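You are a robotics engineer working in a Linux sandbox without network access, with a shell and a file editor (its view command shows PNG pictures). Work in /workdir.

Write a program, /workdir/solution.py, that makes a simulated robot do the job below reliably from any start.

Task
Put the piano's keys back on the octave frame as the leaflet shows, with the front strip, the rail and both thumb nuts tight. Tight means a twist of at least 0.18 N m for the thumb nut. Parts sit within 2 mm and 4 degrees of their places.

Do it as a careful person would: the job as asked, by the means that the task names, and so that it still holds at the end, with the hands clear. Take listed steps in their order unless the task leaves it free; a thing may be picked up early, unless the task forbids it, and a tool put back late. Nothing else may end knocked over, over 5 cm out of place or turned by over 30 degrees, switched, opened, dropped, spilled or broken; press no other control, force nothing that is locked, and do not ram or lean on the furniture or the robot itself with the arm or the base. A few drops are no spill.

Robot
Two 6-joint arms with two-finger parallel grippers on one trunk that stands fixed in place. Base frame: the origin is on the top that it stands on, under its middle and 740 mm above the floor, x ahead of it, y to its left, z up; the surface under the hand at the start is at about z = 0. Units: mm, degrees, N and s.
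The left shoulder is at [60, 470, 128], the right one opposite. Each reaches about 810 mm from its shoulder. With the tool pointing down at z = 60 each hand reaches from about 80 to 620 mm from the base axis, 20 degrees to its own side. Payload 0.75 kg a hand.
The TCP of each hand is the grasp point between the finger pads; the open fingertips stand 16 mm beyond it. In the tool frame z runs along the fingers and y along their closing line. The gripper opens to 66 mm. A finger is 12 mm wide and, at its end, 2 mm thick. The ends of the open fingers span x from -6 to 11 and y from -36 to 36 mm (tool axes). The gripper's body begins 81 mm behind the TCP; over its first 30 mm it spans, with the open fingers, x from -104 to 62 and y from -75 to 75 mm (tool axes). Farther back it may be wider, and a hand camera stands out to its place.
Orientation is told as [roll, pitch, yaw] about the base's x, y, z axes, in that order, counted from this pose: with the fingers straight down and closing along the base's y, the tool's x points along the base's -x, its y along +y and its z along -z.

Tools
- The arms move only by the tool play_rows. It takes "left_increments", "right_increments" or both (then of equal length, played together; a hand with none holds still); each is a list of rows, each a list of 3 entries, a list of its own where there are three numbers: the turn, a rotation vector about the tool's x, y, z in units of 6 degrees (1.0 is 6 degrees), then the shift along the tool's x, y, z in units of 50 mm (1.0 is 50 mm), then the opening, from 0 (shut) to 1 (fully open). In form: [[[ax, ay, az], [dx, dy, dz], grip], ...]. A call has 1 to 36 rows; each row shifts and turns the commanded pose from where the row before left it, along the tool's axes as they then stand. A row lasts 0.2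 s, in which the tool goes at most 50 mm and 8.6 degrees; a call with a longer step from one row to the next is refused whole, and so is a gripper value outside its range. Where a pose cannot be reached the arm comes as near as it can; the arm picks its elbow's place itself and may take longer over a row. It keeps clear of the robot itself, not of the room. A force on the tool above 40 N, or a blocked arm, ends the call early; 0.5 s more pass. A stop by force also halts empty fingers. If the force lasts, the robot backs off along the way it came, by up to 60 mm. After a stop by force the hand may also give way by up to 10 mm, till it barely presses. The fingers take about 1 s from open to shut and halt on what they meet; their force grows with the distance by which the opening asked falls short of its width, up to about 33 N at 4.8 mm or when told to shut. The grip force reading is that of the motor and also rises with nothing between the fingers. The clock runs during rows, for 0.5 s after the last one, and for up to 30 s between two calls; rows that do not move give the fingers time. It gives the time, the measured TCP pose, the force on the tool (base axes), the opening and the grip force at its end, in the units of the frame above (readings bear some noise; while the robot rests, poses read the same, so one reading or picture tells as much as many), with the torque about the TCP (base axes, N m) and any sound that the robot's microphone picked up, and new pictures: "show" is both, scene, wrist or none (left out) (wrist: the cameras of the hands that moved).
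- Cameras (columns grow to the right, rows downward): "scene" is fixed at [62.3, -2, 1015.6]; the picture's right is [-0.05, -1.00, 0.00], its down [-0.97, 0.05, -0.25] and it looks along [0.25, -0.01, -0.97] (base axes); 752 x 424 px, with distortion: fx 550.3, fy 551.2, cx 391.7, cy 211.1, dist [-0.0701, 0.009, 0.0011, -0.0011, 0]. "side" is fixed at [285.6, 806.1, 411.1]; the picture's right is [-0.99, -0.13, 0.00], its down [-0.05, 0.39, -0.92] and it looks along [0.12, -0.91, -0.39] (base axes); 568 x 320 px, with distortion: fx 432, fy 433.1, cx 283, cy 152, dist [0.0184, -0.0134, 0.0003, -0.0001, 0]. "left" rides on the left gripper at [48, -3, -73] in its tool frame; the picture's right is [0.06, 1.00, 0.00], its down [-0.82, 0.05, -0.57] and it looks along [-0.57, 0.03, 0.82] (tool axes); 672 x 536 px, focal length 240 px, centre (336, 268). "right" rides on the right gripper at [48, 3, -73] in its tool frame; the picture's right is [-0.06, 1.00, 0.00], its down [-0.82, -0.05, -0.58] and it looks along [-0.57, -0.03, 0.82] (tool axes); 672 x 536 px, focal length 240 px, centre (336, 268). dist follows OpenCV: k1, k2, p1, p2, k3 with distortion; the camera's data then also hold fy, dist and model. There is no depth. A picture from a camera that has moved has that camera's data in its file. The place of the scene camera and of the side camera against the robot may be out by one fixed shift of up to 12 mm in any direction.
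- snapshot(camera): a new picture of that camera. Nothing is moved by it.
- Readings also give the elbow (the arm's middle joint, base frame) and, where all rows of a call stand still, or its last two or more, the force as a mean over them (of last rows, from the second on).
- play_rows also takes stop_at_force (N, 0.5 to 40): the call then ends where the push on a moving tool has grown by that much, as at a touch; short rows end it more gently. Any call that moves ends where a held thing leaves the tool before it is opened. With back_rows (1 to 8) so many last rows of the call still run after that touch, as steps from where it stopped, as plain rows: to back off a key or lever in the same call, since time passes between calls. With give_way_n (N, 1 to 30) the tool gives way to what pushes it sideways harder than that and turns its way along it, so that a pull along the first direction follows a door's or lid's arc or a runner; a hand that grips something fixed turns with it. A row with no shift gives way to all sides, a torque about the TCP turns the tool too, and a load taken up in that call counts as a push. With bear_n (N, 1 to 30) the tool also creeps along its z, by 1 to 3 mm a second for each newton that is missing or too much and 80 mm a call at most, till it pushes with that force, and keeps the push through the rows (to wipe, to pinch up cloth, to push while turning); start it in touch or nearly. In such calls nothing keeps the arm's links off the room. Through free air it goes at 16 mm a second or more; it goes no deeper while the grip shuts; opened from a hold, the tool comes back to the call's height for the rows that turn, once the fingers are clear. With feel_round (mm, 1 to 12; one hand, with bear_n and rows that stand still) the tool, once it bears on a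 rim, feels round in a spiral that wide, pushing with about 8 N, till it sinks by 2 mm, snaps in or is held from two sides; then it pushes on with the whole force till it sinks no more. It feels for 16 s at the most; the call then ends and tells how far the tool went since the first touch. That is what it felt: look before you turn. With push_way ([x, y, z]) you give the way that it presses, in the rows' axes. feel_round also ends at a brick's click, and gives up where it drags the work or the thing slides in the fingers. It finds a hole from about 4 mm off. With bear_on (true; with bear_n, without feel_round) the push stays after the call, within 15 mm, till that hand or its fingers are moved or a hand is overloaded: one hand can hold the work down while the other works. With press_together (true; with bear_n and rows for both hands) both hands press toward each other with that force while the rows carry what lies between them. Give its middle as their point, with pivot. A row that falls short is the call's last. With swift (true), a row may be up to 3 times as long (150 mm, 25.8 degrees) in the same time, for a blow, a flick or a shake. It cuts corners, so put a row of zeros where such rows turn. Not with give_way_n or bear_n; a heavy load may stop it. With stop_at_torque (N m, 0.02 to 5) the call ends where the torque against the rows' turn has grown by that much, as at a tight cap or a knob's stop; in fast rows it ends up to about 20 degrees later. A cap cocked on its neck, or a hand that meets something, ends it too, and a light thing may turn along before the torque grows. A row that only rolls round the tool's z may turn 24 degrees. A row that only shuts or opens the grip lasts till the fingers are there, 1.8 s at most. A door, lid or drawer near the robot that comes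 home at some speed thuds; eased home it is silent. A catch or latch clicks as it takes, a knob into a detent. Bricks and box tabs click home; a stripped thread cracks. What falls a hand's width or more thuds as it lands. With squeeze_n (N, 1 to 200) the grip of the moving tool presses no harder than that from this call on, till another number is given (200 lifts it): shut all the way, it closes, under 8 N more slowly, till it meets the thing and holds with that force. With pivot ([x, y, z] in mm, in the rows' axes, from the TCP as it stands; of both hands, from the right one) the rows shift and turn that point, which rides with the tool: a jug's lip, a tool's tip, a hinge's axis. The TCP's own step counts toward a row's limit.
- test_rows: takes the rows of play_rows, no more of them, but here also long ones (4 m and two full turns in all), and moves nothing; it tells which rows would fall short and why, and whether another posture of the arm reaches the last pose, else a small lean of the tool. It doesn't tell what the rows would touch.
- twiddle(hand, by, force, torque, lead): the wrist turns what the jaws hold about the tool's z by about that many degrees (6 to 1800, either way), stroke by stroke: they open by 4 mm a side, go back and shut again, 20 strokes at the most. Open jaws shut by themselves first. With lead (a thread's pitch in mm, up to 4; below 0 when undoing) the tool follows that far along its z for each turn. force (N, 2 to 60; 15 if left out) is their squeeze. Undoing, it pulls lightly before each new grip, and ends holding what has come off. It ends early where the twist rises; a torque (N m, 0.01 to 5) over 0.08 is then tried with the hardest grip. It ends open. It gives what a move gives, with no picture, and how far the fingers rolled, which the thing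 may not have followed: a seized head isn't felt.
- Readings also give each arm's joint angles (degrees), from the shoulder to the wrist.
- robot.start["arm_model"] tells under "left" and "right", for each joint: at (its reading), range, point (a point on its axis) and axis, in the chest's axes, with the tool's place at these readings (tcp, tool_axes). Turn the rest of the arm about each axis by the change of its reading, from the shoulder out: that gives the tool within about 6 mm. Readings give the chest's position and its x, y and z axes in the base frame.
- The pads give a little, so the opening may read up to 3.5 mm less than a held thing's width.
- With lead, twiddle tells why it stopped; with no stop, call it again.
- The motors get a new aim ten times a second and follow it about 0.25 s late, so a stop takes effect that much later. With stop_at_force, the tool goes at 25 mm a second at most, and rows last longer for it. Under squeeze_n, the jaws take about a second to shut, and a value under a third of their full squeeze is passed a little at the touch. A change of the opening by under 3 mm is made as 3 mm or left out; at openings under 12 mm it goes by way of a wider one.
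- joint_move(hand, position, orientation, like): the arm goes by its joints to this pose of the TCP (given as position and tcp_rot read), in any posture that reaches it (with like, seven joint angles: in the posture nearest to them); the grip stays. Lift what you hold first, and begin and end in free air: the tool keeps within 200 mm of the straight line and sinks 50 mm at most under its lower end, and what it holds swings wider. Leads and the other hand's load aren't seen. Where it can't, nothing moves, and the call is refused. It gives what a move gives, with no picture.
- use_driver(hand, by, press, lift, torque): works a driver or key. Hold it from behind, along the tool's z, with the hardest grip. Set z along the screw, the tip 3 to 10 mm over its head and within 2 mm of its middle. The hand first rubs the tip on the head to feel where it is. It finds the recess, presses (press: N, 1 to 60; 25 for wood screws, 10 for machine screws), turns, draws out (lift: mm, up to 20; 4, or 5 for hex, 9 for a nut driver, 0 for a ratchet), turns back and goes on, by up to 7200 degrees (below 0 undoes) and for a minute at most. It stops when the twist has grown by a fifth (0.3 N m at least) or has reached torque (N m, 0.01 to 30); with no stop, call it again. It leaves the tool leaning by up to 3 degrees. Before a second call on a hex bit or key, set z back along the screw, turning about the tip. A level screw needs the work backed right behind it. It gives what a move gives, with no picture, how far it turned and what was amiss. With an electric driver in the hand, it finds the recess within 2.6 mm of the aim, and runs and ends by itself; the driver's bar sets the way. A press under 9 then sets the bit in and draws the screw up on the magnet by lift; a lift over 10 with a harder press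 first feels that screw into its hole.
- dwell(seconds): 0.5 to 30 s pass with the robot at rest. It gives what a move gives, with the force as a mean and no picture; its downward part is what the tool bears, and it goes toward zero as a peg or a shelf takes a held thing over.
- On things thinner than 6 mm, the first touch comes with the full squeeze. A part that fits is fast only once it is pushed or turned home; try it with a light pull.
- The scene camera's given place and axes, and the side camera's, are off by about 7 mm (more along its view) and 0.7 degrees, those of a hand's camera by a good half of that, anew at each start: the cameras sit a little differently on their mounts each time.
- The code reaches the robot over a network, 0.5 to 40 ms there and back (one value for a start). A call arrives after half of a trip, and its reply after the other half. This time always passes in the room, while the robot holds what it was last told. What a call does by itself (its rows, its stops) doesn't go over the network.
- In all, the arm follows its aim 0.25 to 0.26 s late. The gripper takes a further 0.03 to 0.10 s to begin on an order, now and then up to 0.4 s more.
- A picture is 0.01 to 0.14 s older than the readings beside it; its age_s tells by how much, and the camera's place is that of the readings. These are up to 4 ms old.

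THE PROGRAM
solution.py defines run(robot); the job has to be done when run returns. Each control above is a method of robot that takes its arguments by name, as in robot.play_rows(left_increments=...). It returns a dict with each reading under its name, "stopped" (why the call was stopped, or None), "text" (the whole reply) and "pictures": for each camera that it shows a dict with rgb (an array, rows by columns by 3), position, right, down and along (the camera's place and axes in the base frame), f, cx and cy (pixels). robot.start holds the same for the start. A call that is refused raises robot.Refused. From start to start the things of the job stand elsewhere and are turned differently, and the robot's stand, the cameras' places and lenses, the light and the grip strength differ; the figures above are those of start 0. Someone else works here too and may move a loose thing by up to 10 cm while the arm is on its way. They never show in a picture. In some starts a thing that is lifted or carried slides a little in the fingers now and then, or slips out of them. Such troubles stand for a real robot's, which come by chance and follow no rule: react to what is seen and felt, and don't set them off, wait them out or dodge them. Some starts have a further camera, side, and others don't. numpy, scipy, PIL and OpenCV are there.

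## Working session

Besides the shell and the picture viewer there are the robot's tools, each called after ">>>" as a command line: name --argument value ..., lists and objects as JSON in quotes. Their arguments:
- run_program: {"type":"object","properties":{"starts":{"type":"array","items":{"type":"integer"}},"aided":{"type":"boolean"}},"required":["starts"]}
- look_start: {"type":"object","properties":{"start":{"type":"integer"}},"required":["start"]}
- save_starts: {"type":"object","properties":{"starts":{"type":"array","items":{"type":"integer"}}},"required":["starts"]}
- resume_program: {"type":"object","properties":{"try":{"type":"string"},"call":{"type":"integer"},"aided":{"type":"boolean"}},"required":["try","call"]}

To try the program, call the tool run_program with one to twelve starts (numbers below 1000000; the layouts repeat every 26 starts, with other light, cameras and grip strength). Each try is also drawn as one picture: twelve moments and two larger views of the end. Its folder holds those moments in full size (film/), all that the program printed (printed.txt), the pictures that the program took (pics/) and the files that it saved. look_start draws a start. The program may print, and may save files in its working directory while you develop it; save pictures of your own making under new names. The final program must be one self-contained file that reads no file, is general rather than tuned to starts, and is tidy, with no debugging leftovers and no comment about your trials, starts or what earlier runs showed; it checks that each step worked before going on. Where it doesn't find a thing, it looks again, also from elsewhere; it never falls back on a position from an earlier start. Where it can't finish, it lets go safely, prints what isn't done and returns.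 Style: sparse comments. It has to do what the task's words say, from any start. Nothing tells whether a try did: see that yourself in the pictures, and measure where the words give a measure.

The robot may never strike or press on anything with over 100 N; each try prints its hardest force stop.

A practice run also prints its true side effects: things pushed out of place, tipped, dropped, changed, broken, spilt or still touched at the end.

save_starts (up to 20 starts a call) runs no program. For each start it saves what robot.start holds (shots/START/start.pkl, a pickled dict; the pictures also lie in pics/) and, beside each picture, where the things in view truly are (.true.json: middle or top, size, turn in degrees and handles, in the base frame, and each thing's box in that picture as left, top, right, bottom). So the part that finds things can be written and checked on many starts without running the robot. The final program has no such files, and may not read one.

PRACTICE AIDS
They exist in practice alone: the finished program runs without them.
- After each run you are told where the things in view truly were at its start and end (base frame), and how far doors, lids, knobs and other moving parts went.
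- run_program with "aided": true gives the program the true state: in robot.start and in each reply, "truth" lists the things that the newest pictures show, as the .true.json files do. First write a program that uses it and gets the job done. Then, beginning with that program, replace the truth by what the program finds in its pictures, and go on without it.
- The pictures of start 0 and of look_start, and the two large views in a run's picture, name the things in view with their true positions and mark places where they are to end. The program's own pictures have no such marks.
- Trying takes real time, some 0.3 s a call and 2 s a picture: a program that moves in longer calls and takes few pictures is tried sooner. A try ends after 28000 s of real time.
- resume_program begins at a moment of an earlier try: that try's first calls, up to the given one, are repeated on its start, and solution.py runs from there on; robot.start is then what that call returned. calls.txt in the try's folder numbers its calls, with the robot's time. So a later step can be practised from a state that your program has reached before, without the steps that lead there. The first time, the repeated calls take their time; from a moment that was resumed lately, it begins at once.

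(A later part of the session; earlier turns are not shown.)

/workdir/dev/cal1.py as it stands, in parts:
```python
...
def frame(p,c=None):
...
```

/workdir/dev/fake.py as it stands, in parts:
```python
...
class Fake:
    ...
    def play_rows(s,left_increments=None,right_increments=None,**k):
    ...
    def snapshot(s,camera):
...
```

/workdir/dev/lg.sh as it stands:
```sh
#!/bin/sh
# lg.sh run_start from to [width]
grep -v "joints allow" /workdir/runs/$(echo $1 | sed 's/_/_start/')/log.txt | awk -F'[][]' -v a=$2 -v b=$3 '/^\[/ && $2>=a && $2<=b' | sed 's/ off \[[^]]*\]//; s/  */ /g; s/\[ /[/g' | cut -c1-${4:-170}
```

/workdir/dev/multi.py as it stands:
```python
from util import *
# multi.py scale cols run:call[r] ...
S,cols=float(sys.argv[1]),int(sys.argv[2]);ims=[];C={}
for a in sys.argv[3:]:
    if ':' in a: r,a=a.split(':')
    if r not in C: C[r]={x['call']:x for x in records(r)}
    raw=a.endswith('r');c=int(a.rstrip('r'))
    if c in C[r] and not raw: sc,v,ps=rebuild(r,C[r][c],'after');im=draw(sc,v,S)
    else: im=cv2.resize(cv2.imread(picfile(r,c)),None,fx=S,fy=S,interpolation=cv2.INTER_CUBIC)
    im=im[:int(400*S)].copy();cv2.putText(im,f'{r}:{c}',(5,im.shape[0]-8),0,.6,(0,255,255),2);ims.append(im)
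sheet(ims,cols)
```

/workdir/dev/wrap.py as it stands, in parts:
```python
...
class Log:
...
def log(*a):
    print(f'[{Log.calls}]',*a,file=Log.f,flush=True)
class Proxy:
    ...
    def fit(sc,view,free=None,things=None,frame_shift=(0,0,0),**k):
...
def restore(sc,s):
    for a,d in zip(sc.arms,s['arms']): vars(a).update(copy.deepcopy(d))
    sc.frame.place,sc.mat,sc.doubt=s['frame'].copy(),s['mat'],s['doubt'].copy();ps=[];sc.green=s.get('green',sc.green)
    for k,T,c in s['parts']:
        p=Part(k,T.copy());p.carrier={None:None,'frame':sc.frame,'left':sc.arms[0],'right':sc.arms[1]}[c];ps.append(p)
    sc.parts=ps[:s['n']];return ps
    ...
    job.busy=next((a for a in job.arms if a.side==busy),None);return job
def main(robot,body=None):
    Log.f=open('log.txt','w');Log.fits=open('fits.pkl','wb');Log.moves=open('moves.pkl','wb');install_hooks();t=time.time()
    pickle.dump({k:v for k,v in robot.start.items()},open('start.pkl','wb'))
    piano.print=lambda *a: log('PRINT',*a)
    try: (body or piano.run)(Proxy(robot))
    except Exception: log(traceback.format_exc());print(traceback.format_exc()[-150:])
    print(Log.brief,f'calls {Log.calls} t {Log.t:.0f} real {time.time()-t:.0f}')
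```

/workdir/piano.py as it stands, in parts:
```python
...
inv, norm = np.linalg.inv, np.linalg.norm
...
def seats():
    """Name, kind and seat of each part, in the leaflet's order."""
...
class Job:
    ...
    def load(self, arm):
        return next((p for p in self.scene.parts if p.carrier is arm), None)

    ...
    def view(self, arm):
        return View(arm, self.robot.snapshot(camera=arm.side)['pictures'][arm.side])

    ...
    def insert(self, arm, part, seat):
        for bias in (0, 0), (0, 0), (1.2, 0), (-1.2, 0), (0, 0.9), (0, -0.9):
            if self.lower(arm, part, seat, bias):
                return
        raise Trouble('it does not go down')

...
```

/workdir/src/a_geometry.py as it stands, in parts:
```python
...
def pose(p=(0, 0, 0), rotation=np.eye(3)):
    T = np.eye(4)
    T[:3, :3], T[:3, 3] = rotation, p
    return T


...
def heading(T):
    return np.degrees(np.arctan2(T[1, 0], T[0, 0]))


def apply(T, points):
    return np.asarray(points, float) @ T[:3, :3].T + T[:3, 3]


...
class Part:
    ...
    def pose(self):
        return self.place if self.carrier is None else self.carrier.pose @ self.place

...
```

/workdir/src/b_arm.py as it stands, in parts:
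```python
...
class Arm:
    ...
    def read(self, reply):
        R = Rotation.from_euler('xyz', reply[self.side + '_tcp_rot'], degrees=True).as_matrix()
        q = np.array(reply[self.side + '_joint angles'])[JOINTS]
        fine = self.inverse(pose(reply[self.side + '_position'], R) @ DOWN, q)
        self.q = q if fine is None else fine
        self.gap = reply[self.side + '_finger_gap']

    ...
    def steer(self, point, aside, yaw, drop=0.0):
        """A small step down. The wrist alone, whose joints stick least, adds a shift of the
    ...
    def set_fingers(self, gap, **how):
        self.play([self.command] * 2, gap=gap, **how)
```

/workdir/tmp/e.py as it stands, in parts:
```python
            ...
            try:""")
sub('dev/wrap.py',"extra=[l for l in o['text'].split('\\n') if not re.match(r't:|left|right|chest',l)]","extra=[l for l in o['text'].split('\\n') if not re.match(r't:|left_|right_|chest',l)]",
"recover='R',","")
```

View /workdir/tmp/a.jpg

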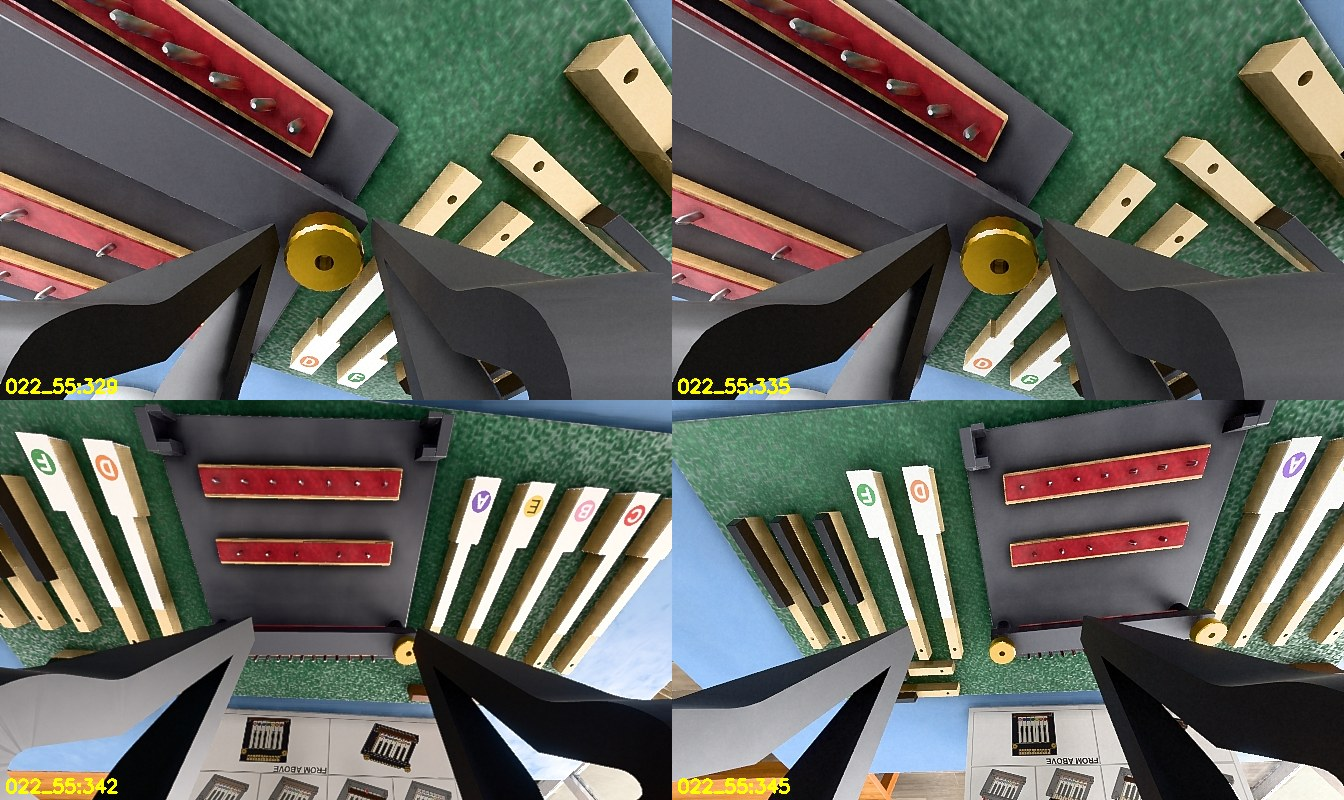

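```bash
cd /workdir; grep -h twiddle runs/0*/log.txt | cut -c1-520 | head -30; grep -l twiddle runs/0*/log.txt; for r in 022_52 022_62; do echo $r; cat runs/$(echo $r | sed 's/_/_start/')/printed.txt | tail -1 | cut -c1-900; dev/lg.sh $r 0 999 200 | grep -E "N stroke|N end" | cut -c1-200 | head -24; done
```

```text
[114] twiddle {'hand': 'left', 'by': 90, 'force': 15, 'torque': 0.3, 'lead': 1.0} None ['t: 167.6', 'fingers rolled: 90.0', 'strokes: 2'] [364.3, 76.5, 96.3] [-1.9, 2.0, 0.8]
[116] twiddle {'hand': 'left', 'by': 360, 'force': 15, 'torque': 0.3, 'lead': 1.0} None ['t: 232.8', 'fingers rolled: 358.0', 'strokes: 7'] [365.1, 74.5, 99.2] [-0.8, 1.2, 0.2]
[118] twiddle {'hand': 'left', 'by': 720, 'force': 15, 'torque': 0.3, 'lead': 1.0} the twist at the wrist rose to the torque asked for ['t: 300.6', 'fingers rolled: 145.0', 'strokes: 4', 'stopped: the twist at the wrist rose to the torque asked for'] [365.7, 75.8, 85.3] [0.8, -0.8, -0.1]
[96] twiddle {'hand': 'left', 'by': 90, 'force': 15, 'torque': 0.3, 'lead': 1.0} None ['t: 144.8', 'fingers rolled: 90.0', 'strokes: 2'] [366.4, 195.7, 97.6] [0.5, -0.1, 3.5]
[98] twiddle {'hand': 'left', 'by': 360, 'force': 15, 'torque': 0.3, 'lead': 1.0} None ['t: 232.2', 'fingers rolled: 262.0', 'strokes: 8'] [367.1, 198.1, 88.9] [-0.7, 2.3, 2.6]
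[100] twiddle {'hand': 'left', 'by': 720, 'force': 15, 'torque': 0.3, 'lead': 1.0} the grip shut on nothing ['t: 303.9', 'fingers rolled: 171.0', 'strokes: 3', 'stopped: the grip shut on nothing'] [371.3, 200.7, 87.1] [-0.5, 1.7, 1.8]
[63] twiddle {'hand': 'left', 'by': 90, 'force': 15, 'torque': 0.3, 'lead': 1.0} None ['t: 103.8', 'fingers rolled: 90.0', 'strokes: 2'] [377.6, 123.4, 97.2] [-3.2, 2.6, 0.4]
[65] twiddle {'hand': 'left', 'by': 360, 'force': 15, 'torque': 0.3, 'lead': 1.0} the arm has no room for the strokes ['t: 146.2', 'fingers rolled: 162.0', 'strokes: 5', 'stopped: the arm has no room for the strokes'] [376.7, 121.2, 88.3] [2.0, -0.4, 2.0]
runs/020_start0/log.txt
runs/020_start10/log.txt
runs/020_start3/log.txt
022_52
ssss|rail sssp<38:the fingers do not get round it>p<52:the fingers do not get round it>pLc|nut pLTc|nut pdp<263:it is not where it was>ssssssssspL<303:the right arm stopped: stopped in row 6 (right hand): the held thing left the tool; the commanded pose is now the measured one>ssssssssssp<336:it is not where it was>ssssssssspLTc calls 540 t 870 real 1730
[110] N stroke 0 sq 6 back -0.08 gap 27.0 27.0 [(0.1, 0.48), (0.089, 0.25)] [65.3 105.2 92.2] [-1.0 1.5 0.1]
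[116] N stroke 1 sq 6 back -0.091 gap 26.2 25.9 [(0.13, 0.25), (0.111, 0.43)] [65.6 104.9 91.9] [-2.2 3.1 -0.3]
[124] N stroke 2 sq 10 back -0.051 gap 26.2 26.2 [(0.09, 0.23), (0.101, 0.33), (0.081, 0.42), (0.131, 0.35)] [67.4 104.3 92.0] [-2.1 2.3 0.3]
[133] N stroke 3 sq 14 back -0.102 gap 26.2 25.4 [(0.1, 0.37), (0.09, 0.38), (0.081, 0.2), (0.113, 0.18)] [66.9 105.1 91.7] [-2.2 4.2 0.4]
[141] N stroke 4 sq 18 back -0.111 gap 26.5 25.4 [(0.041, 0.23), (0.132, 0.4), (0.07, 0.32), (0.098, 0.49)] [66.5 105.8 91.2] [0.2 1.0 1.5]
[149] N stroke 5 sq 18 back -0.061 gap 26.7 25.4 [(0.071, 0.1), (0.08, 0.15), (0.072, 0.48), (0.05, 0.39)] [66.7 105.7 91.0] [-0.4 1.0 1.6]
[157] N stroke 6 sq 18 back -0.099 gap 26.7 25.4 [(0.05, -0.01), (0.078, 0.13), (0.109, 0.25), (0.069, 0.57)] [66.5 105.9 90.9] [-0.8 1.2 1.2]
[165] N stroke 7 sq 18 back -0.08 gap 26.5 25.4 [(0.041, 0.17), (0.088, 0.1), (0.11, 0.42), (0.058, 0.23)] [66.3 106.6 91.0] [2.1 -1.2 3.0]
[174] N stroke 8 sq 18 back -0.082 gap 26.7 25.4 [(0.13, 0.43), (0.12, 0.52), (0.078, 0.07), (0.078, 0.09)] [66.7 105.8 91.5] [0.0 0.7 2.9]
[183] N stroke 9 sq 18 back -0.07 gap 26.7 25.4 [(0.11, 0.04), (0.098, 0.52), (0.109, 0.22), (0.09, 0.29)] [66.7 105.8 91.1] [0.0 2.4 0.4]
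[191] N stroke 10 sq 18 back -0.05 gap 26.7 25.4 [(0.061, 0.28), (0.059, 0.53), (0.148, 0.4), (0.069, 0.42)] [66.3 106.4 91.1] [-0.2 1.1 -0.3]
[199] N stroke 11 sq 22 back -0.09 gap 26.5 25.4 [(0.051, 0.42), (0.129, 0.55), (0.087, 0.55), (0.068, 0.43)] [66.0 106.5 91.0] [0.9 0.6 0.7]
[207] N stroke 12 sq 26 back -0.1 gap 26.2 25.4 [(0.07, 0.17), (0.14, 0.46), (0.091, 0.5), (0.101, 0.34)] [65.8 107.4 90.4] [-2.0 4.6 -0.2]
[215] N stroke 13 sq 30 back -0.071 gap 27.0 27.0 [(0.1, 0.24), (0.11, 0.33), (0.111, 0.37), (0.06, 0.29)] [66.7 105.5 92.0] [1.4 -0.4 2.2]
[223] N stroke 14 sq 34 back -0.06 gap 25.7 25.4 [(0.131, 0.37), (0.101, 0.6), (0.08, 0.19), (0.099, 0.31)] [66.4 105.4 91.8] [3.1 -2.1 3.9]
[231] N stroke 15 sq 38 back -0.111 gap 25.4 25.1 [(0.04, 0.08), (0.081, 0.32), (0.111, 0.45), (0.089, 0.37)] [66.5 105.8 91.0] [1.9 -1.7 3.3]
[239] N stroke 16 sq 42 back -0.091 gap 27.0 27.0 [(0.11, 0.32), (0.141, 0.51), (0.091, 0.43), (0.071, 0.22)] [67.0 104.9 91.2] [0.0 0.9 0.5]
[241] N end nut [66.2 103.6 72.1] tool [66.0 103.2 91.5] [0.4 -0.2 -54.1] fr 0.72 nut 0.83
[404] N stroke 0 sq 6 back -0.079 gap 27.3 27.0 [(0.1, 0.47), (0.101, 0.21)] [67.3 -105.0 92.8] [1.2 0.3 1.3]
[411] N stroke 1 sq 6 back -0.051 gap 26.2 25.9 [(0.094, 0.4), (0.103, 0.84)] [67.1 -105.3 92.2] [0.4 -0.7 -0.1]
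[417] N stroke 2 sq 6 back -0.109 gap 25.9 25.7 [(0.035, 0.25), (0.129, 0.19)] [67.4 -104.6 92.3] [-2.1 -2.5 -0.4]
[426] N stroke 3 sq 10 back -0.031 gap 26.2 25.9 [(0.13, 0.22), (0.087, 0.19), (0.109, 0.22), (0.129, 0.42)] [65.9 -105.1 92.2] [-2.3 -2.1 0.4]
[434] N stroke 4 sq 14 back -0.073 gap 26.5 25.4 [(0.081, 0.58), (0.012, -0.07), (0.104, 0.45), (0.073, 0.38)] [65.3 -105.9 91.8] [-1.6 -0.6 2.1]
[442] N stroke 5 sq 14 back -0.012 gap 27.3 25.4 [(0.09, 0.34), (0.075, 0.32), (0.086, 0.42), (0.034, 0.18)] [65.6 -105.8 92.0] [0.5 0.9 2.0]
022_62
ssss|rail spL<38:the held part is not as expected>dspL<56:the held part is not as expected>dspLc|nut pL<103:the frame is not where it was>dspL<121:the frame is not where it was>dspL<141:the frame is not where it was>dspL<161:the frame is not where it was>dspL<183:the frame is not where it was>dspL<203:the frame is not where it was>dspL<225:the frame is not where it was>dspL<245:the frame is not where it was>dspL<267:the frame is not where it was>dspL<289:the frame is not where it was><289:the frame is not where it was> calls 289 t 476 real 895
```

```bash
cd /workdir; grep -h "rail check" runs/02*/log.txt | cut -c1-140; grep -h "nut check" runs/02*/log.txt | cut -c1-140; ls runs/022_start55/film | head -20; cat shots/3/pics/*scene*.true.json | python -c "
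import json,sys
d=json.load(sys.stdin)
for t in (d if isinstance(d,list) else d['things']):
    if t['name'] in('key rail','thumb nut','octave frame','front strip'): print(t)
"
```

```text
[88]    rail check 0.9 [[-0.0 -0.3  1.4] [-0.0  0.0  1.1]] | fr 0.68 rail 0.90 fz -3.8
[75]    rail check 0.94 [[ 0.5 -0.2  4.2] [ 0.5  0.1  0.8]] | fr 0.73 rail 0.94 fz -3.1
[40]    rail check 0.95 [[-0.1  0.5  2.0] [-0.1  0.4  1.2]] | fr 0.91 rail 0.95 fz -2.9
[57]    rail check 0.89 [[ 0.2  0.1  1.1] [ 0.2 -0.7  0.9]] | fr 0.94 rail 0.89 fz -2.6
[553]    rail check 0.75 [[0.1 0.5 0.8] [0.1 0.5 1.6]] | fr 0.77 rail 0.75 fz -2.9
[75]    rail check 0.94 [[-0.0 -0.8  0.7] [-0.0 -1.1  1.3]] | fr 0.94 rail 0.94 fz -3.4
[76]    rail check 0.96 [[-0.0  0.6  1.8] [-0.0  0.6  1.2]] | fr 0.95 rail 0.96 fz -3.6
[90]    rail check 0.98 [[-0.2  0.3  1.5] [-0.2 -0.1  1.2]] | fr 0.90 rail 0.98 fz -3.4
[122]    nut check 0.86 [[ 0.1 -0.4  4.1]] | fr 0.74 nut 0.86 fz -2.8
[104]    nut check 0.9 [[-0.1 -0.4  4.7]] | fr 0.73 nut 0.90 fz -3.2
[246]    nut check 0.92 [[ 0.2 -0.2  1.5]] | fr 0.86 nut 0.92 fz -3.7
[539]    nut check 0.93 [[0.2 0.2 0.9]] | fr 0.82 nut 0.93 fz -3.3
[244]    nut check 0.84 [[ 0.2 -0.1  0.9]] | fr 0.90 nut 0.84 fz -3.0
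00_0s.png
01_31s.png
02_56s.png
03_87s.png
04_115s.png
05_147s.png
06_187s.png
07_233s.png
08_289s.png
09_379s.png
10_475s.png
11_570s.png
{'name': 'octave frame', 'centre': [311.0, 25.0, 48.0], 'size': [236.0, 228.0, 71.0], 'yaw': -91.0, 'tilt': 0, 'foot_top_z': [12.0, 83.0], 'box': [340, 173, 462, 288]}
{'name': 'front strip', 'centre': [483.0, 287.0, 25.0], 'size': [212.0, 12.0, 26.0], 'yaw': -91.0, 'tilt': 0, 'foot_top_z': [12.0, 38.0], 'box': [294, 114, 336, 133]}
{'name': 'key rail', 'centre': [479.0, 22.0, 19.0], 'size': [232.0, 28.0, 14.0], 'yaw': -91.0, 'tilt': 0, 'foot_top_z': [12.0, 26.0], 'box': [384, 147, 470, 187]}
{'name': 'thumb nut', 'centre': [198.0, 339.0, 21.0], 'size': [28.0, 28.0, 18.0], 'yaw': -131.0, 'tilt': 0, 'foot_top_z': [12.0, 30.0], 'box': [262, 216, 274, 229]}
```

```bash
cd /workdir; python - <<'E'
import re
s=open('dev/wrap.py').read()
s=s.replace('''def main(robot,body=None):''','''def resumed_fit(robot,run,call):
    d='/workdir/runs/'+run;robot.start=pickle.load(open(d+'/start.pkl','rb'));pickle.dump(robot.start,open('start.pkl','wb'))
    job=Job(robot);f=open(d+'/fits.pkl','rb');rec=None
    while 1:
        try: r=pickle.load(f)
        except Exception: break
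        if r['call']==call: rec=r
    restore(job.scene,rec['after']);Log.calls=call;Log.force=np.zeros(3)
    job.busy=next(a for a in job.arms if a.side==rec['side']);return job
def main(robot,body=None):''')
open('dev/wrap.py','w').write(s)
E
cat > solution.py <<'E'
import sys,os;sys.path.insert(0,'/workdir/dev')
from wrap import *
def body(robot):
    job=resumed_fit(robot,'022_start55',335);arm=job.busy;part=[p for p in job.scene.parts if p.kind=='nut' and p.place[1,3]<0][0]
    seat=seats()[15][2]
    def tell(tag):
        m=job.scene.fit(job.view(arm),{part:(.5,.5,2,.3,.3,.1),job.frame:(2,2,.01,.01,.01,1)})
        log('N',tag,'nut',part.place[:3,3],'tool',(inv(job.frame.pose)@arm.pose)[:3,3],'F',job.frame.pose[:2,3],round(heading(job.frame.pose),2),Log.last)
    def turn_(steps,**how):
        r=robot.play_rows(right_increments=[[[0,0,s/6],[0,0,0],arm.opening] for s in steps],**how);arm.read(r)
        arm.command=arm.command-[0,0,0,0,0,arm.sign*sum(steps)]
        if r['stopped']: arm.command=arm.q.copy()
        return round(float(-arm.pose[:3,2]@r['right_torque']),2),round(float(-arm.sign*arm.q[5]),1),arm.gap,(r['stopped'] or '')[:60]
    def centre():
        off=apply(job.frame.pose@seat,[0,0,19.5])-arm.pose[:3,3]
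        if norm(off[:2])>1.0: arm.steer(arm.pose[:3,3],off*.8,0,0)
    def regrip(sq):
        arm.set_fingers(37);tell('open');centre();arm.set_fingers(0,squeeze_n=sq)
    def curve(step,n,lim):
        out=[]
        for i in range(n):
            out.append(turn_([step,0,0,0]))
            if abs(out[-1][0])>lim or out[-1][3]: break
        log('N curve',step,[o[:2] for o in out],out[-1][2:],(inv(job.frame.pose)@arm.pose)[:3,3])
    turn_([15]*8+[0,0])
    regrip(200);curve(2,25,.5);regrip(200);curve(-2,16,.9)
    for sq,rate,lim in (12,20,.05),(20,20,.1),(200,10,.1),(200,2,.25):
        turn_([-10]*8+[0,0]);regrip(sq)
        log('N stop',sq,rate,lim,turn_([rate]*min(36,int(150/rate)),stop_at_torque=lim),turn_([0,0]))
        if rate==2: log('N stop2',turn_([rate]*36,stop_at_torque=lim),turn_([0,0]))
        regrip(200);curve(-3,8,.9)
    arm.set_fingers(37);tell('end')
def run(robot): main(robot,body)
E
```

```text
(no output)
```

>>> resume_program --try "022_start55" --call 335

```text
start 55: the program ran to its end; ended at 681 s after 130 calls; force stops 0; side effects: none; picture: runs/023_start55/film.png
truly, at the start (base frame, mm): octave frame middle [311.0, 25.0, 48.0], turned -91.0 degrees; red-dot key middle [334.0, 339.0, 22.0], turned -91.0 degrees; black piano key middle [326.0, -233.0, 28.0], turned -91.0 degrees; orange-dot key middle [326.0, -135.0, 22.0], turned -91.0 degrees; black piano key middle [325.0, -275.0, 28.0], turned -91.0 degrees; yellow-dot key middle [332.0, 239.0, 22.0], turned -91.0 degrees; green-dot key middle [325.0, -185.0, 22.0], turned -91.0 degrees; black piano key middle [324.0, -317.0, 28.0], turned -91.0 degrees; blue-dot key middle [335.0, 389.0, 22.0], turned -91.0 degrees; black piano key middle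 [445.0, -221.0, 28.0], turned -1.0 degrees; purple-dot key middle [332.0, 189.0, 22.0], turned -91.0 degrees; black piano key middle [487.0, -222.0, 28.0], turned -1.0 degrees; pink-dot key middle [333.0, 289.0, 22.0], turned -91.0 degrees; front strip middle [483.0, 287.0, 25.0], turned -91.0 degrees; key rail middle [479.0, 22.0, 19.0], turned -91.0 degrees; thumb nut middle [198.0, 339.0, 21.0], turned -131.0 degrees
truly, at the end (base frame, mm): octave frame middle [315.0, 32.0, 48.0], turned -88.0 degrees; red-dot key middle [334.0, 340.0, 22.0], turned -91.0 degrees; black piano key middle [326.0, -233.0, 28.0], turned -91.0 degrees; orange-dot key middle [327.0, -135.0, 22.0], turned -91.0 degrees; black piano key middle [325.0, -275.0, 28.0], turned -91.0 degrees; yellow-dot key middle [333.0, 240.0, 22.0], turned -91.0 degrees; green-dot key middle [326.0, -185.0, 22.0], turned -91.0 degrees; black piano key middle [325.0, -317.0, 28.0], turned -91.0 degrees; blue-dot key middle [335.0, 390.0, 22.0], turned -91.0 degrees; black piano key middle [445.0, -221.0, 28.0], turned -1.0 degrees; purple-dot key middle [332.0, 190.0, 22.0], turned -91.0 degrees; black piano key middle [487.0, -222.0, 28.0], turned -1.0 degrees; pink-dot key middle [334.0, 290.0, 22.0], turned -91.0 degrees; front strip middle [484.0, 287.0, 25.0], turned -91.0 degrees; key rail middle [381.0, 35.0, 64.0], turned -88.0 degrees; thumb nut middle [385.0, -69.0, 80.0], turned -133.0 degrees
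 calls 465 t 680 real 529
```

```bash
cd /workdir; dev/lg.sh 023_55 0 999 600 | grep -v " fit "
```

```text
[338] N open nut [66.2 -103.7 70.2] tool [66.3 -101.2 89.3] F [308.0 26.0] -0.03 fr 0.66 nut 0.97
[365] N curve 2 [(0.26, -38.3), (0.28, -36.3), (0.32, -34.6), (0.28, -32.4), (0.32, -30.2), (0.33, -28.3), (0.32, -26.3), (0.29, -24.1), (0.31, -22.2), (0.27, -20.2), (0.19, -17.9), (0.26, -16.0), (0.17, -14.1), (0.23, -12.1), (0.19, -9.8), (0.2, -7.7), (0.22, -5.8), (0.21, -3.9), (0.25, -2.3), (0.26, 0.2), (0.3, 1.9), (0.3, 3.7), (0.35, 5.7), (0.27, 7.7), (0.32, 10.0)] (24.0, '') [63.4 -107.8 89.1]
[367] N open nut [66.3 -102.9 70.7] tool [68.8 -104.8 90.7] F [308.0 26.0] -0.03 fr 0.60 nut 0.82
[385] N curve -2 [(-0.16, 8.9), (-0.2, 6.9), (-0.19, 4.7), (-0.23, 3.1), (-0.18, 1.0), (-0.2, -0.9), (-0.23, -2.8), (-0.14, -5.0), (-0.24, -6.7), (-0.14, -9.2), (-0.22, -11.1), (-0.0, -13.2), (-0.0, -15.5), (-0.09, -17.0), (-0.11, -19.1), (-0.16, -21.1)] (22.4, '') [67.7 -110.0 90.6]
[386] !! stopped in row 5 (right hand): the held thing left the tool; the commanded pose is now the measured one ['stopped in row 5 (right hand): the held thing left the tool; the commanded pose is now the measured one']
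[388] N open nut [66.2 -103.2 70.0] tool [74.7 -120.5 90.5] F [309.8 28.9] 1.39 fr 0.85 nut 0.83
[391] !! stopped in row 3 (right hand): the torque grew by the amount asked; the commanded pose is now the measured one ['stopped in row 3 (right hand): the torque grew by the amount asked; the commanded pose is now the measured one']
[392] N stop 12 20 0.05 (-0.06, -40.3, 18.2, 'stopped in row 3 (right hand): the torque grew by the amount') (0.01, -40.8, 9.6, '')
[394] N open nut [66.3 -103.5 70.2] tool [65.2 -115.1 89.9] F [311.7 30.5] 2.36 fr 0.75 nut 0.91
[404] N curve -3 [(-0.22, -43.8), (-0.2, -46.8), (-0.25, -49.8), (-0.24, -52.6), (-0.26, -55.7), (-0.25, -58.5), (-0.18, -61.6), (-0.1, -64.6)] (24.6, '') [68.5 -111.2 90.2]
[405] !! stopped in row 5 (right hand): the held thing left the tool; the commanded pose is now the measured one ['stopped in row 5 (right hand): the held thing left the tool; the commanded pose is now the measured one']
[407] N open nut [66.0 -104.0 70.8] tool [80.2 -118.6 90.8] F [311.0 31.1] 1.96 fr 0.94 nut 0.89
[410] !! stopped in row 4 (right hand): the held thing left the tool; the commanded pose is now the measured one ['stopped in row 4 (right hand): the held thing left the tool; the commanded pose is now the measured one']
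[411] N stop 20 20 0.1 (-0.06, -47.5, 0.0, 'stopped in row 4 (right hand): the held thing left the tool;') (-0.09, -47.5, 0.0, '')
[413] N open nut [66.5 -103.8 70.7] tool [74.6 -121.9 90.0] F [312.5 32.8] 3.24 fr 0.84 nut 0.83
[423] N curve -3 [(-0.13, -51.5), (-0.16, -54.2), (-0.18, -57.5), (-0.21, -60.3), (-0.2, -63.2), (-0.18, -66.4), (-0.16, -69.4), (-0.2, -72.3)] (25.3, '') [69.1 -109.2 92.5]
[426] N open nut [66.2 -103.8 70.5] tool [68.0 -107.3 92.1] F [312.0 31.8] 2.48 fr 0.87 nut 0.87
[429] !! stopped in row 9 (right hand): the torque grew by the amount asked; the commanded pose is now the measured one ['stopped in row 9 (right hand): the torque grew by the amount asked; the commanded pose is now the measured one']
[430] N stop 200 10 0.1 (-0.18, -69.2, 25.3, 'stopped in row 9 (right hand): the torque grew by the amount') (-0.12, -69.4, 25.3, '')
[432] N open nut [66.4 -103.8 70.4] tool [68.0 -107.4 91.5] F [312.7 32.0] 2.79 fr 0.84 nut 0.80
[442] N curve -3 [(-0.16, -72.3), (-0.16, -75.2), (-0.18, -78.5), (-0.18, -81.5), (-0.2, -84.5), (-0.16, -87.6), (-0.18, -90.4), (-0.15, -93.3)] (25.6, '') [68.4 -107.5 91.4]
[445] N open nut [66.1 -104.0 70.4] tool [67.1 -105.7 90.7] F [312.2 31.6] 2.56 fr 0.92 nut 0.92
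[449] N stop 200 2 0.25 (0.09, -102.7, 25.6, '') (0.06, -102.6, 25.6, '')
[450] !! stopped in row 29 (right hand): the torque grew by the amount asked; the commanded pose is now the measured one ['stopped in row 29 (right hand): the torque grew by the amount asked; the commanded pose is now the measured one']
[451] N stop2 (-0.06, -48.3, 26.2, 'stopped in row 29 (right hand): the torque grew by the amoun') (-0.02, -48.3, 26.2, '')
[453] N open nut [66.4 -103.8 70.7] tool [67.5 -105.5 90.4] F [312.6 31.7] 2.78 fr 0.74 nut 0.83
[463] N curve -3 [(-0.08, -51.3), (-0.18, -54.2), (-0.21, -56.9), (-0.19, -59.9), (-0.2, -63.2), (-0.16, -66.2), (-0.11, -69.2), (-0.15, -72.1)] (25.3, '') [67.5 -106.4 89.9]
[465] N end nut [66.5 -103.7 70.6] tool [66.9 -104.6 90.0] F [312.4 31.9] 2.65 fr 0.80 nut 0.75
```

```bash
cd /workdir; cat > solution.py <<'E'
import sys,os;sys.path.insert(0,'/workdir/dev')
from wrap import *
def body(robot):
    job=resumed_fit(robot,'022_start55',335);arm=job.busy;part=[p for p in job.scene.parts if p.kind=='nut' and p.place[1,3]<0][0]
    seat=seats()[15][2]
    def nut(r):
        tr=r.get('truth') or []
        if isinstance(tr,dict): tr=tr.get('things',tr)
        n=[t for t in tr if 'nut' in t['name'] and t['centre'][1]<0]
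        return n[0]['yaw'] if n else None
    def tell(tag):
        m=job.scene.fit(job.view(arm),{part:(.5,.5,2,.3,.3,.1),job.frame:(2,2,.01,.01,.01,1)})
        log('N',tag,'nut',part.place[:3,3],'in hand',apply(inv(arm.pose)@part.pose,[0,0,12]),'F',job.frame.pose[:2,3],round(heading(job.frame.pose),2),Log.last)
    def turn_(steps,**how):
        r=robot.play_rows(right_increments=[[[0,0,s/6],[0,0,0],arm.opening] for s in steps],show='wrist',**how);arm.read(r)
        arm.command=arm.command-[0,0,0,0,0,arm.sign*sum(steps)]
        if r['stopped']: arm.command=arm.q.copy()
        return round(float(-arm.pose[:3,2]@r['right_torque']),2),round(float(-arm.sign*arm.q[5]),1),nut(r),arm.gap,r['right_gripper_force'],(r['stopped'] or '')[:60]
    def regrip(sq,x=2):
        arm.set_fingers(37)
        for _ in range(3):
            tell('open');off=apply(job.frame.pose@seat,[0,0,19.5])-apply(arm.pose,[x,0,0])
            if norm(off[:2])<0.8: break
            arm.steer(arm.pose[:3,3],off*.8,0,0)
        arm.set_fingers(0,squeeze_n=sq)
    def curve(step,n):
        out=[turn_([0,0])]
        for i in range(n):
            out.append(turn_([step,0,0,0]))
            if out[-1][-1]: break
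        log('N curve',step,[o[:3] for o in out],out[0][3:5],out[-1][3:],(inv(job.frame.pose)@arm.pose)[:3,3])
    r=robot.snapshot(camera='right');log('truth',r.get('truth'))
    turn_([15]*8+[0,0])
    for step in (4,4,-5,-5,-5,-12,12,5,5,5):
        regrip(200);curve(step,5)
    arm.set_fingers(37);tell('end')
def run(robot): main(robot,body)
E
```

```text
(no output)
```

>>> resume_program --try "022_start55" --call 335 --aided true

```text
start 55: the program ran to its end; ended at 624 s after 116 calls; force stops 0; side effects: none; picture: runs/024_start55/film.png
truly, at the start (base frame, mm): octave frame middle [311.0, 25.0, 48.0], turned -91.0 degrees; red-dot key middle [334.0, 339.0, 22.0], turned -91.0 degrees; black piano key middle [326.0, -233.0, 28.0], turned -91.0 degrees; orange-dot key middle [326.0, -135.0, 22.0], turned -91.0 degrees; black piano key middle [325.0, -275.0, 28.0], turned -91.0 degrees; yellow-dot key middle [332.0, 239.0, 22.0], turned -91.0 degrees; green-dot key middle [325.0, -185.0, 22.0], turned -91.0 degrees; black piano key middle [324.0, -317.0, 28.0], turned -91.0 degrees; blue-dot key middle [335.0, 389.0, 22.0], turned -91.0 degrees; black piano key middle [445.0, -221.0, 28.0], turned -1.0 degrees; purple-dot key middle [332.0, 189.0, 22.0], turned -91.0 degrees; black piano key middle [487.0, -222.0, 28.0], turned -1.0 degrees; pink-dot key middle [333.0, 289.0, 22.0], turned -91.0 degrees; front strip middle [483.0, 287.0, 25.0], turned -91.0 degrees; key rail middle [479.0, 22.0, 19.0], turned -91.0 degrees; thumb nut middle [198.0, 339.0, 21.0], turned -131.0 degrees
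truly, at the end (base frame, mm): octave frame middle [310.0, 24.0, 48.0], turned -91.0 degrees; red-dot key middle [334.0, 339.0, 22.0], turned -91.0 degrees; black piano key middle [326.0, -234.0, 28.0], turned -91.0 degrees; orange-dot key middle [326.0, -136.0, 22.0], turned -91.0 degrees; black piano key middle [325.0, -276.0, 28.0], turned -91.0 degrees; yellow-dot key middle [333.0, 239.0, 22.0], turned -91.0 degrees; green-dot key middle [326.0, -186.0, 22.0], turned -91.0 degrees; black piano key middle [324.0, -318.0, 28.0], turned -91.0 degrees; blue-dot key middle [335.0, 389.0, 22.0], turned -91.0 degrees; black piano key middle [445.0, -222.0, 28.0], turned -1.0 degrees; purple-dot key middle [332.0, 189.0, 22.0], turned -91.0 degrees; black piano key middle [487.0, -222.0, 28.0], turned -1.0 degrees; pink-dot key middle [333.0, 289.0, 22.0], turned -91.0 degrees; front strip middle [483.0, 287.0, 25.0], turned -91.0 degrees; key rail middle [376.0, 23.0, 64.0], turned -91.0 degrees; thumb nut middle [373.0, -81.0, 80.0], turned -148.0 degrees
 calls 451 t 624 real 392
```

```bash
cd /workdir; dev/lg.sh 024_55 0 999 420 | grep -v " fit " | sed 's/^\(.*truth.\{300\}\).*/\1/'
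```

```text
[336] truth [{'name': 'octave frame', 'centre': [311.0, 25.0, 48.0], 'size': [236.0, 228.0, 71.0], 'yaw': -91.0, 'tilt': 0, 'foot_top_z': [12.0, 83.0]}, {'name': 'red-dot key', 'centre': [334.0, 339.0, 22.0], 'size': [22.0, 200.0, 20.0], 'yaw': -91.0, 'tilt': 0, 'foot_top_z': [12.0, 32.0]}, {'name': 'black pia
[339] N open nut [66.2 -103.7 70.2] in hand [2.6 0.5 7.1] F [308.1 26.2] -0.03 fr 0.71 nut 0.92
[341] N open nut [66.2 -103.7 70.2] in hand [1.6 0.9 7.3] F [308.0 25.9] -0.02 fr 0.69 nut 0.90
[348] N curve 4 [(0.08, -39.7, -147.0), (0.32, -36.3, -150.0), (0.32, -32.4, -152.0), (0.38, -28.5, -153.0), (0.32, -24.1, -154.0), (0.32, -20.3, -154.0)] (25.9, 22.4) (26.9, 22.5, '') [66.2 -105.9 89.3]
[350] N open nut [66.2 -103.8 70.3] in hand [0.6 0.4 7.1] F [308.0 25.7] -0.02 fr 0.77 nut 0.86
[352] N open nut [66.3 -103.9 70.5] in hand [0.8 0.5 7.5] F [307.9 25.7] -0.03 fr 0.76 nut 0.88
[354] N open nut [66.1 -103.9 70.3] in hand [2.1 1.0 8.1] F [308.0 25.8] 0.01 fr 0.76 nut 0.86
[361] N curve 4 [(0.02, -19.7, -154.0), (0.25, -16.3, -154.0), (0.21, -12.4, -154.0), (0.13, -8.1, -154.0), (0.15, -4.0, -154.0), (0.03, 0.2, -154.0)] (27.2, 21.7) (25.9, 22.0, '') [67.4 -102.7 90.4]
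[363] N open nut [66.3 -103.7 70.1] in hand [3.2 -0.2 8.0] F [308.1 25.5] 0.01 fr 0.73 nut 0.84
[365] N open nut [66.2 -102.7 70.4] in hand [3.4 -0.2 7.7] F [308.3 24.5] -0.05 fr 0.65 nut 0.86
[367] N open nut [66.2 -102.4 70.1] in hand [1.4 0.4 8.0] F [308.3 24.6] -0.05 fr 0.64 nut 0.80
[375] N curve -5 [(0.05, 0.3, -154.0), (-0.26, -3.8, -154.0), (-0.31, -8.9, -153.0), (-0.2, -14.0, -148.0), (-0.17, -18.9, -143.0), (-0.09, -24.0, -138.0)] (25.6, 21.8) (26.2, 21.9, '') [66.0 -104.7 90.2]
[377] N open nut [66.3 -102.1 71.1] in hand [0.4 0.5 7.8] F [308.9 24.9] -0.6 fr 0.61 nut 0.82
[384] N curve -5 [(-0.0, -24.3, -138.0), (-0.15, -28.9, -133.0), (-0.14, -34.1, -127.0), (-0.09, -39.0, -122.0), (-0.11, -44.2, -116.0), (-0.1, -49.2, -111.0)] (26.6, 21.9) (26.2, 22.2, '') [67.0 -103.8 90.7]
[386] N open nut [65.9 -101.6 71.0] in hand [-1.1 0.2 7.3] F [308.3 23.9] 0.02 fr 0.69 nut 0.82
[393] N curve -5 [(0.01, -49.2, -111.0), (-0.12, -54.1, -106.0), (-0.09, -58.9, -101.0), (-0.12, -63.9, -96.0), (-0.09, -68.7, -91.0), (-0.12, -73.9, -86.0)] (26.2, 22.1) (25.9, 22.2, '') [67.5 -104.1 90.3]
[395] N open nut [65.7 -101.7 70.7] in hand [-1.5 -0.6 7.9] F [308.2 24.6] -0.03 fr 0.78 nut 0.85
[397] N open nut [65.7 -101.8 70.9] in hand [-1.3 0.1 7.5] F [308.2 24.6] -0.01 fr 0.79 nut 0.82
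[399] N open nut [65.8 -101.6 70.9] in hand [0.5 -1.3 7.6] F [307.8 24.3] 0.09 fr 0.80 nut 0.90
[407] N curve -12 [(-0.1, -74.5, -85.0), (-0.09, -86.1, -74.0), (-0.11, -98.2, -61.0), (-0.09, -110.0, -49.0), (-0.11, -122.0, -37.0), (-0.14, -133.9, -25.0)] (26.2, 21.7) (26.2, 22.1, '') [66.9 -103.0 90.9]
[409] N open nut [65.8 -101.6 70.9] in hand [1.3 -4.2 7.1] F [307.0 24.9] -0.48 fr 0.93 nut 0.35
[411] N open nut [65.7 -103.4 70.0] in hand [-0.4 0.3 8.1] F [307.0 24.7] -0.48 fr 0.96 nut 0.78
[413] N open nut [65.8 -103.5 69.8] in hand [1.9 -0.8 8.1] F [306.5 24.4] -0.48 fr 0.96 nut 0.80
[420] N curve 12 [(-0.01, -134.5, -24.0), (0.08, -123.0, -35.0), (0.08, -111.1, -46.0), (0.09, -98.8, -51.0), (0.13, -87.2, -62.0), (0.11, -75.0, -74.0)] (26.6, 22.2) (25.3, 22.1, '') [64.8 -101.9 89.9]
[422] N open nut [66.1 -103.5 70.5] in hand [3.1 -1.8 8.2] F [307.2 24.6] -0.61 fr 0.89 nut 0.90
[424] N open nut [66.1 -103.6 70.4] in hand [2.0 0.0 8.3] F [307.3 24.7] -0.61 fr 0.90 nut 0.86
[431] N curve 5 [(0.05, -74.9, -74.0), (0.08, -69.8, -79.0), (0.09, -64.7, -84.0), (0.1, -59.9, -89.0), (0.08, -54.8, -94.0), (0.11, -49.8, -99.0)] (25.3, 21.4) (25.3, 21.9, '') [66.3 -103.8 90.7]
[433] N open nut [66.5 -103.8 70.0] in hand [1.7 -0.2 8.3] F [307.2 25.0] -0.76 fr 0.64 nut 0.80
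[440] N curve 5 [(0.07, -49.8, -99.0), (0.14, -44.8, -104.0), (0.09, -39.9, -109.0), (0.06, -34.6, -114.0), (0.12, -29.8, -119.0), (0.12, -25.0, -124.0)] (25.3, 22.1) (25.3, 22.5, '') [67.1 -103.8 90.3]
[442] N open nut [66.7 -103.9 70.3] in hand [1.7 -0.2 8.1] F [307.0 24.8] -0.68 fr 0.70 nut 0.90
[449] N curve 5 [(0.09, -25.0, -124.0), (0.13, -20.1, -129.0), (0.13, -15.1, -134.0), (0.18, -9.9, -139.0), (0.15, -5.0, -144.0), (0.26, -0.1, -148.0)] (25.3, 21.7) (25.3, 21.7, '') [67.0 -103.9 90.5]
[451] N end nut [66.6 -103.5 70.1] in hand [1.6 -0.2 7.9] F [307.3 24.3] -0.75 fr 0.69 nut 0.79
```

```bash
cd /workdir; dev/lg.sh 022_52 248 345 150 | cut -c1-150 | head -60; python dev/multi.py 1 2 022_52:263 336 022_62:103 022_55:200
```

```text
[248] fit l fr 0.49 nut 0.97 [190.7 262.1 90.6] F [302.4 -34.8] 0.9 0.3s
[250] fit l fr 0.00 nut 0.94 [191.4 261.9 59.8] F [302.4 -34.8] 0.9 0.2s
[252] fit l fr 0.00 nut 0.91 [192.1 261.4 33.2] F [302.4 -34.7] 0.9 0.2s
[253] put_down left nut t=378
[255] fit l fr 0.65 nut 0.99 hand [-4.8 -0.0 4.9] [-0.1 0.4 -0.0] [144.4 1.0 51.0] F [302.3 -34.6] 0.9 0.2s
[257] fit l fr 0.76 nut 1.00 hand [-4.8 -0.0 4.9] [-0.1 0.5 -0.0] [146.3 -0.1 27.7] F [302.3 -34.5] 0.9 0.2s
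[260] pick right nut t=391
[263] fit r fr 0.69 nut 0.50 [151.8 -2.2 75.8] F [302.3 -34.7] 0.9 0.2s
[263] fit r fr 0.00 nut 0.00 [151.8 -2.2 75.8] F [302.3 -34.7] 0.9 0.1s
[263] TROUBLE in pick it is not where it was
[263] survey left (300, 60, 230, 0) t=400
[266] fit l fr 0.96 [300.0 62.4 230.3] F [302.3 -34.8] 0.9 0.7s
[266] survey right (300, 60, 230, 0) t=409
[269] fit r fr 0.95 [301.8 -60.4 230.9] F [302.4 -35.0] 1.0 0.7s
[269] survey left (350, 260, 290, -12) t=417
[272] fit l fr 0.62 [349.9 261.7 289.0] F [302.3 -34.8] 1.0 0.3s
[272] survey right (350, 260, 290, -12) t=424
[275] fit r fr 0.95 [350.9 -260.9 287.0] F [302.4 -35.0] 1.0 0.3s
[275] survey left (220, 400, 230, 0) t=430
[278] fit l fr 0.61 [221.1 401.1 229.9] F [302.3 -34.9] 1.0 0.2s
[278] survey right (220, 400, 230, 0) t=435
[281] fit r fr 0.89 [219.3 -401.5 232.6] F [302.3 -35.0] 1.0 0.3s
[281] survey left (280, 130, 300, 0) t=440
[284] fit l fr 0.95 [278.5 127.4 295.2] F [302.4 -35.0] 1.0 0.5s
[284] survey right (280, 130, 300, 0) t=445
[287] fit r fr 0.95 [281.6 -129.8 302.1] F [302.4 -35.2] 1.0 0.6s
[287] survey left (215, 270, 250, 0) t=452
[290] fit l fr 0.93 [216.1 268.5 247.1] F [302.4 -35.1] 1.0 0.4s
[290] pick right nut t=459
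[293] fit r fr 0.71 nut 0.64 [148.1 -8.2 69.9] F [302.4 -35.2] 1.0 0.2s
[295] fit r fr 0.51 nut 0.67 [146.3 1.0 48.9] F [302.4 -35.2] 1.0 0.3s
[297] fit r fr 0.59 nut 0.64 [144.7 -0.7 23.3] F [302.4 -35.2] 1.0 0.2s
[299] fit r fr 0.63 nut 0.69 [144.7 -0.3 47.9] F [302.4 -35.2] 1.0 0.2s
[301] fit r fr 0.60 nut 0.72 [144.7 -0.7 20.8] F [302.4 -35.2] 1.0 0.2s
[302] lower right nut (0, 0) t=477
[303] TROUBLE in lower the right arm stopped: stopped in row 6 (right hand): the held thing left the tool; the commanded pose is now the measured one
[304] survey right (280, 130, 300, 0) t=480
[306] fit r fr 0.95 [274.1 -130.2 303.7] F [302.4 -35.3] 1.0 0.6s
[306] survey left (300, 60, 230, 0) t=484
[309] fit l fr 0.95 [299.2 59.2 224.7] F [302.4 -35.3] 1.0 0.9s
[309] survey right (300, 60, 230, 0) t=491
[312] fit r fr 0.93 [303.6 -59.7 219.1] F [302.3 -35.4] 1.0 0.7s
[312] survey left (350, 260, 290, -12) t=499
[315] fit l fr 0.65 [352.6 258.1 288.1] F [302.3 -35.2] 1.0 0.4s
[315] survey right (350, 260, 290, -12) t=506
[318] fit r fr 0.95 [349.7 -260.4 281.7] F [302.3 -35.4] 1.0 0.9s
[318] survey left (220, 400, 230, 0) t=512
[321] fit l fr 0.62 [220.2 402.3 229.6] F [302.2 -35.2] 1.0 0.4s
[321] survey right (220, 400, 230, 0) t=518
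[324] fit r fr 0.87 [218.1 -402.6 228.7] F [302.3 -35.2] 1.0 0.5s
[324] survey left (280, 130, 300, 0) t=522
[327] fit l fr 0.97 [278.9 127.6 295.5] F [302.3 -35.3] 1.0 0.9s
[327] survey right (280, 130, 300, 0) t=528
[330] fit r fr 0.95 [279.6 -128.4 299.1] F [302.3 -35.4] 1.0 0.7s
[330] survey left (215, 270, 250, 0) t=536
[333] fit l fr 0.92 [215.9 267.9 248.1] F [302.4 -35.3] 1.0 0.5s
[333] pick right nut t=542
[336] fit r fr 0.70 nut 0.51 [129.7 0.3 73.7] F [302.3 -35.4] 1.0 0.6s
[336] fit r fr 0.00 nut 0.00 [129.7 0.3 73.8] F [302.3 -35.4] 1.0 0.1s
[336] TROUBLE in pick it is not where it was
```

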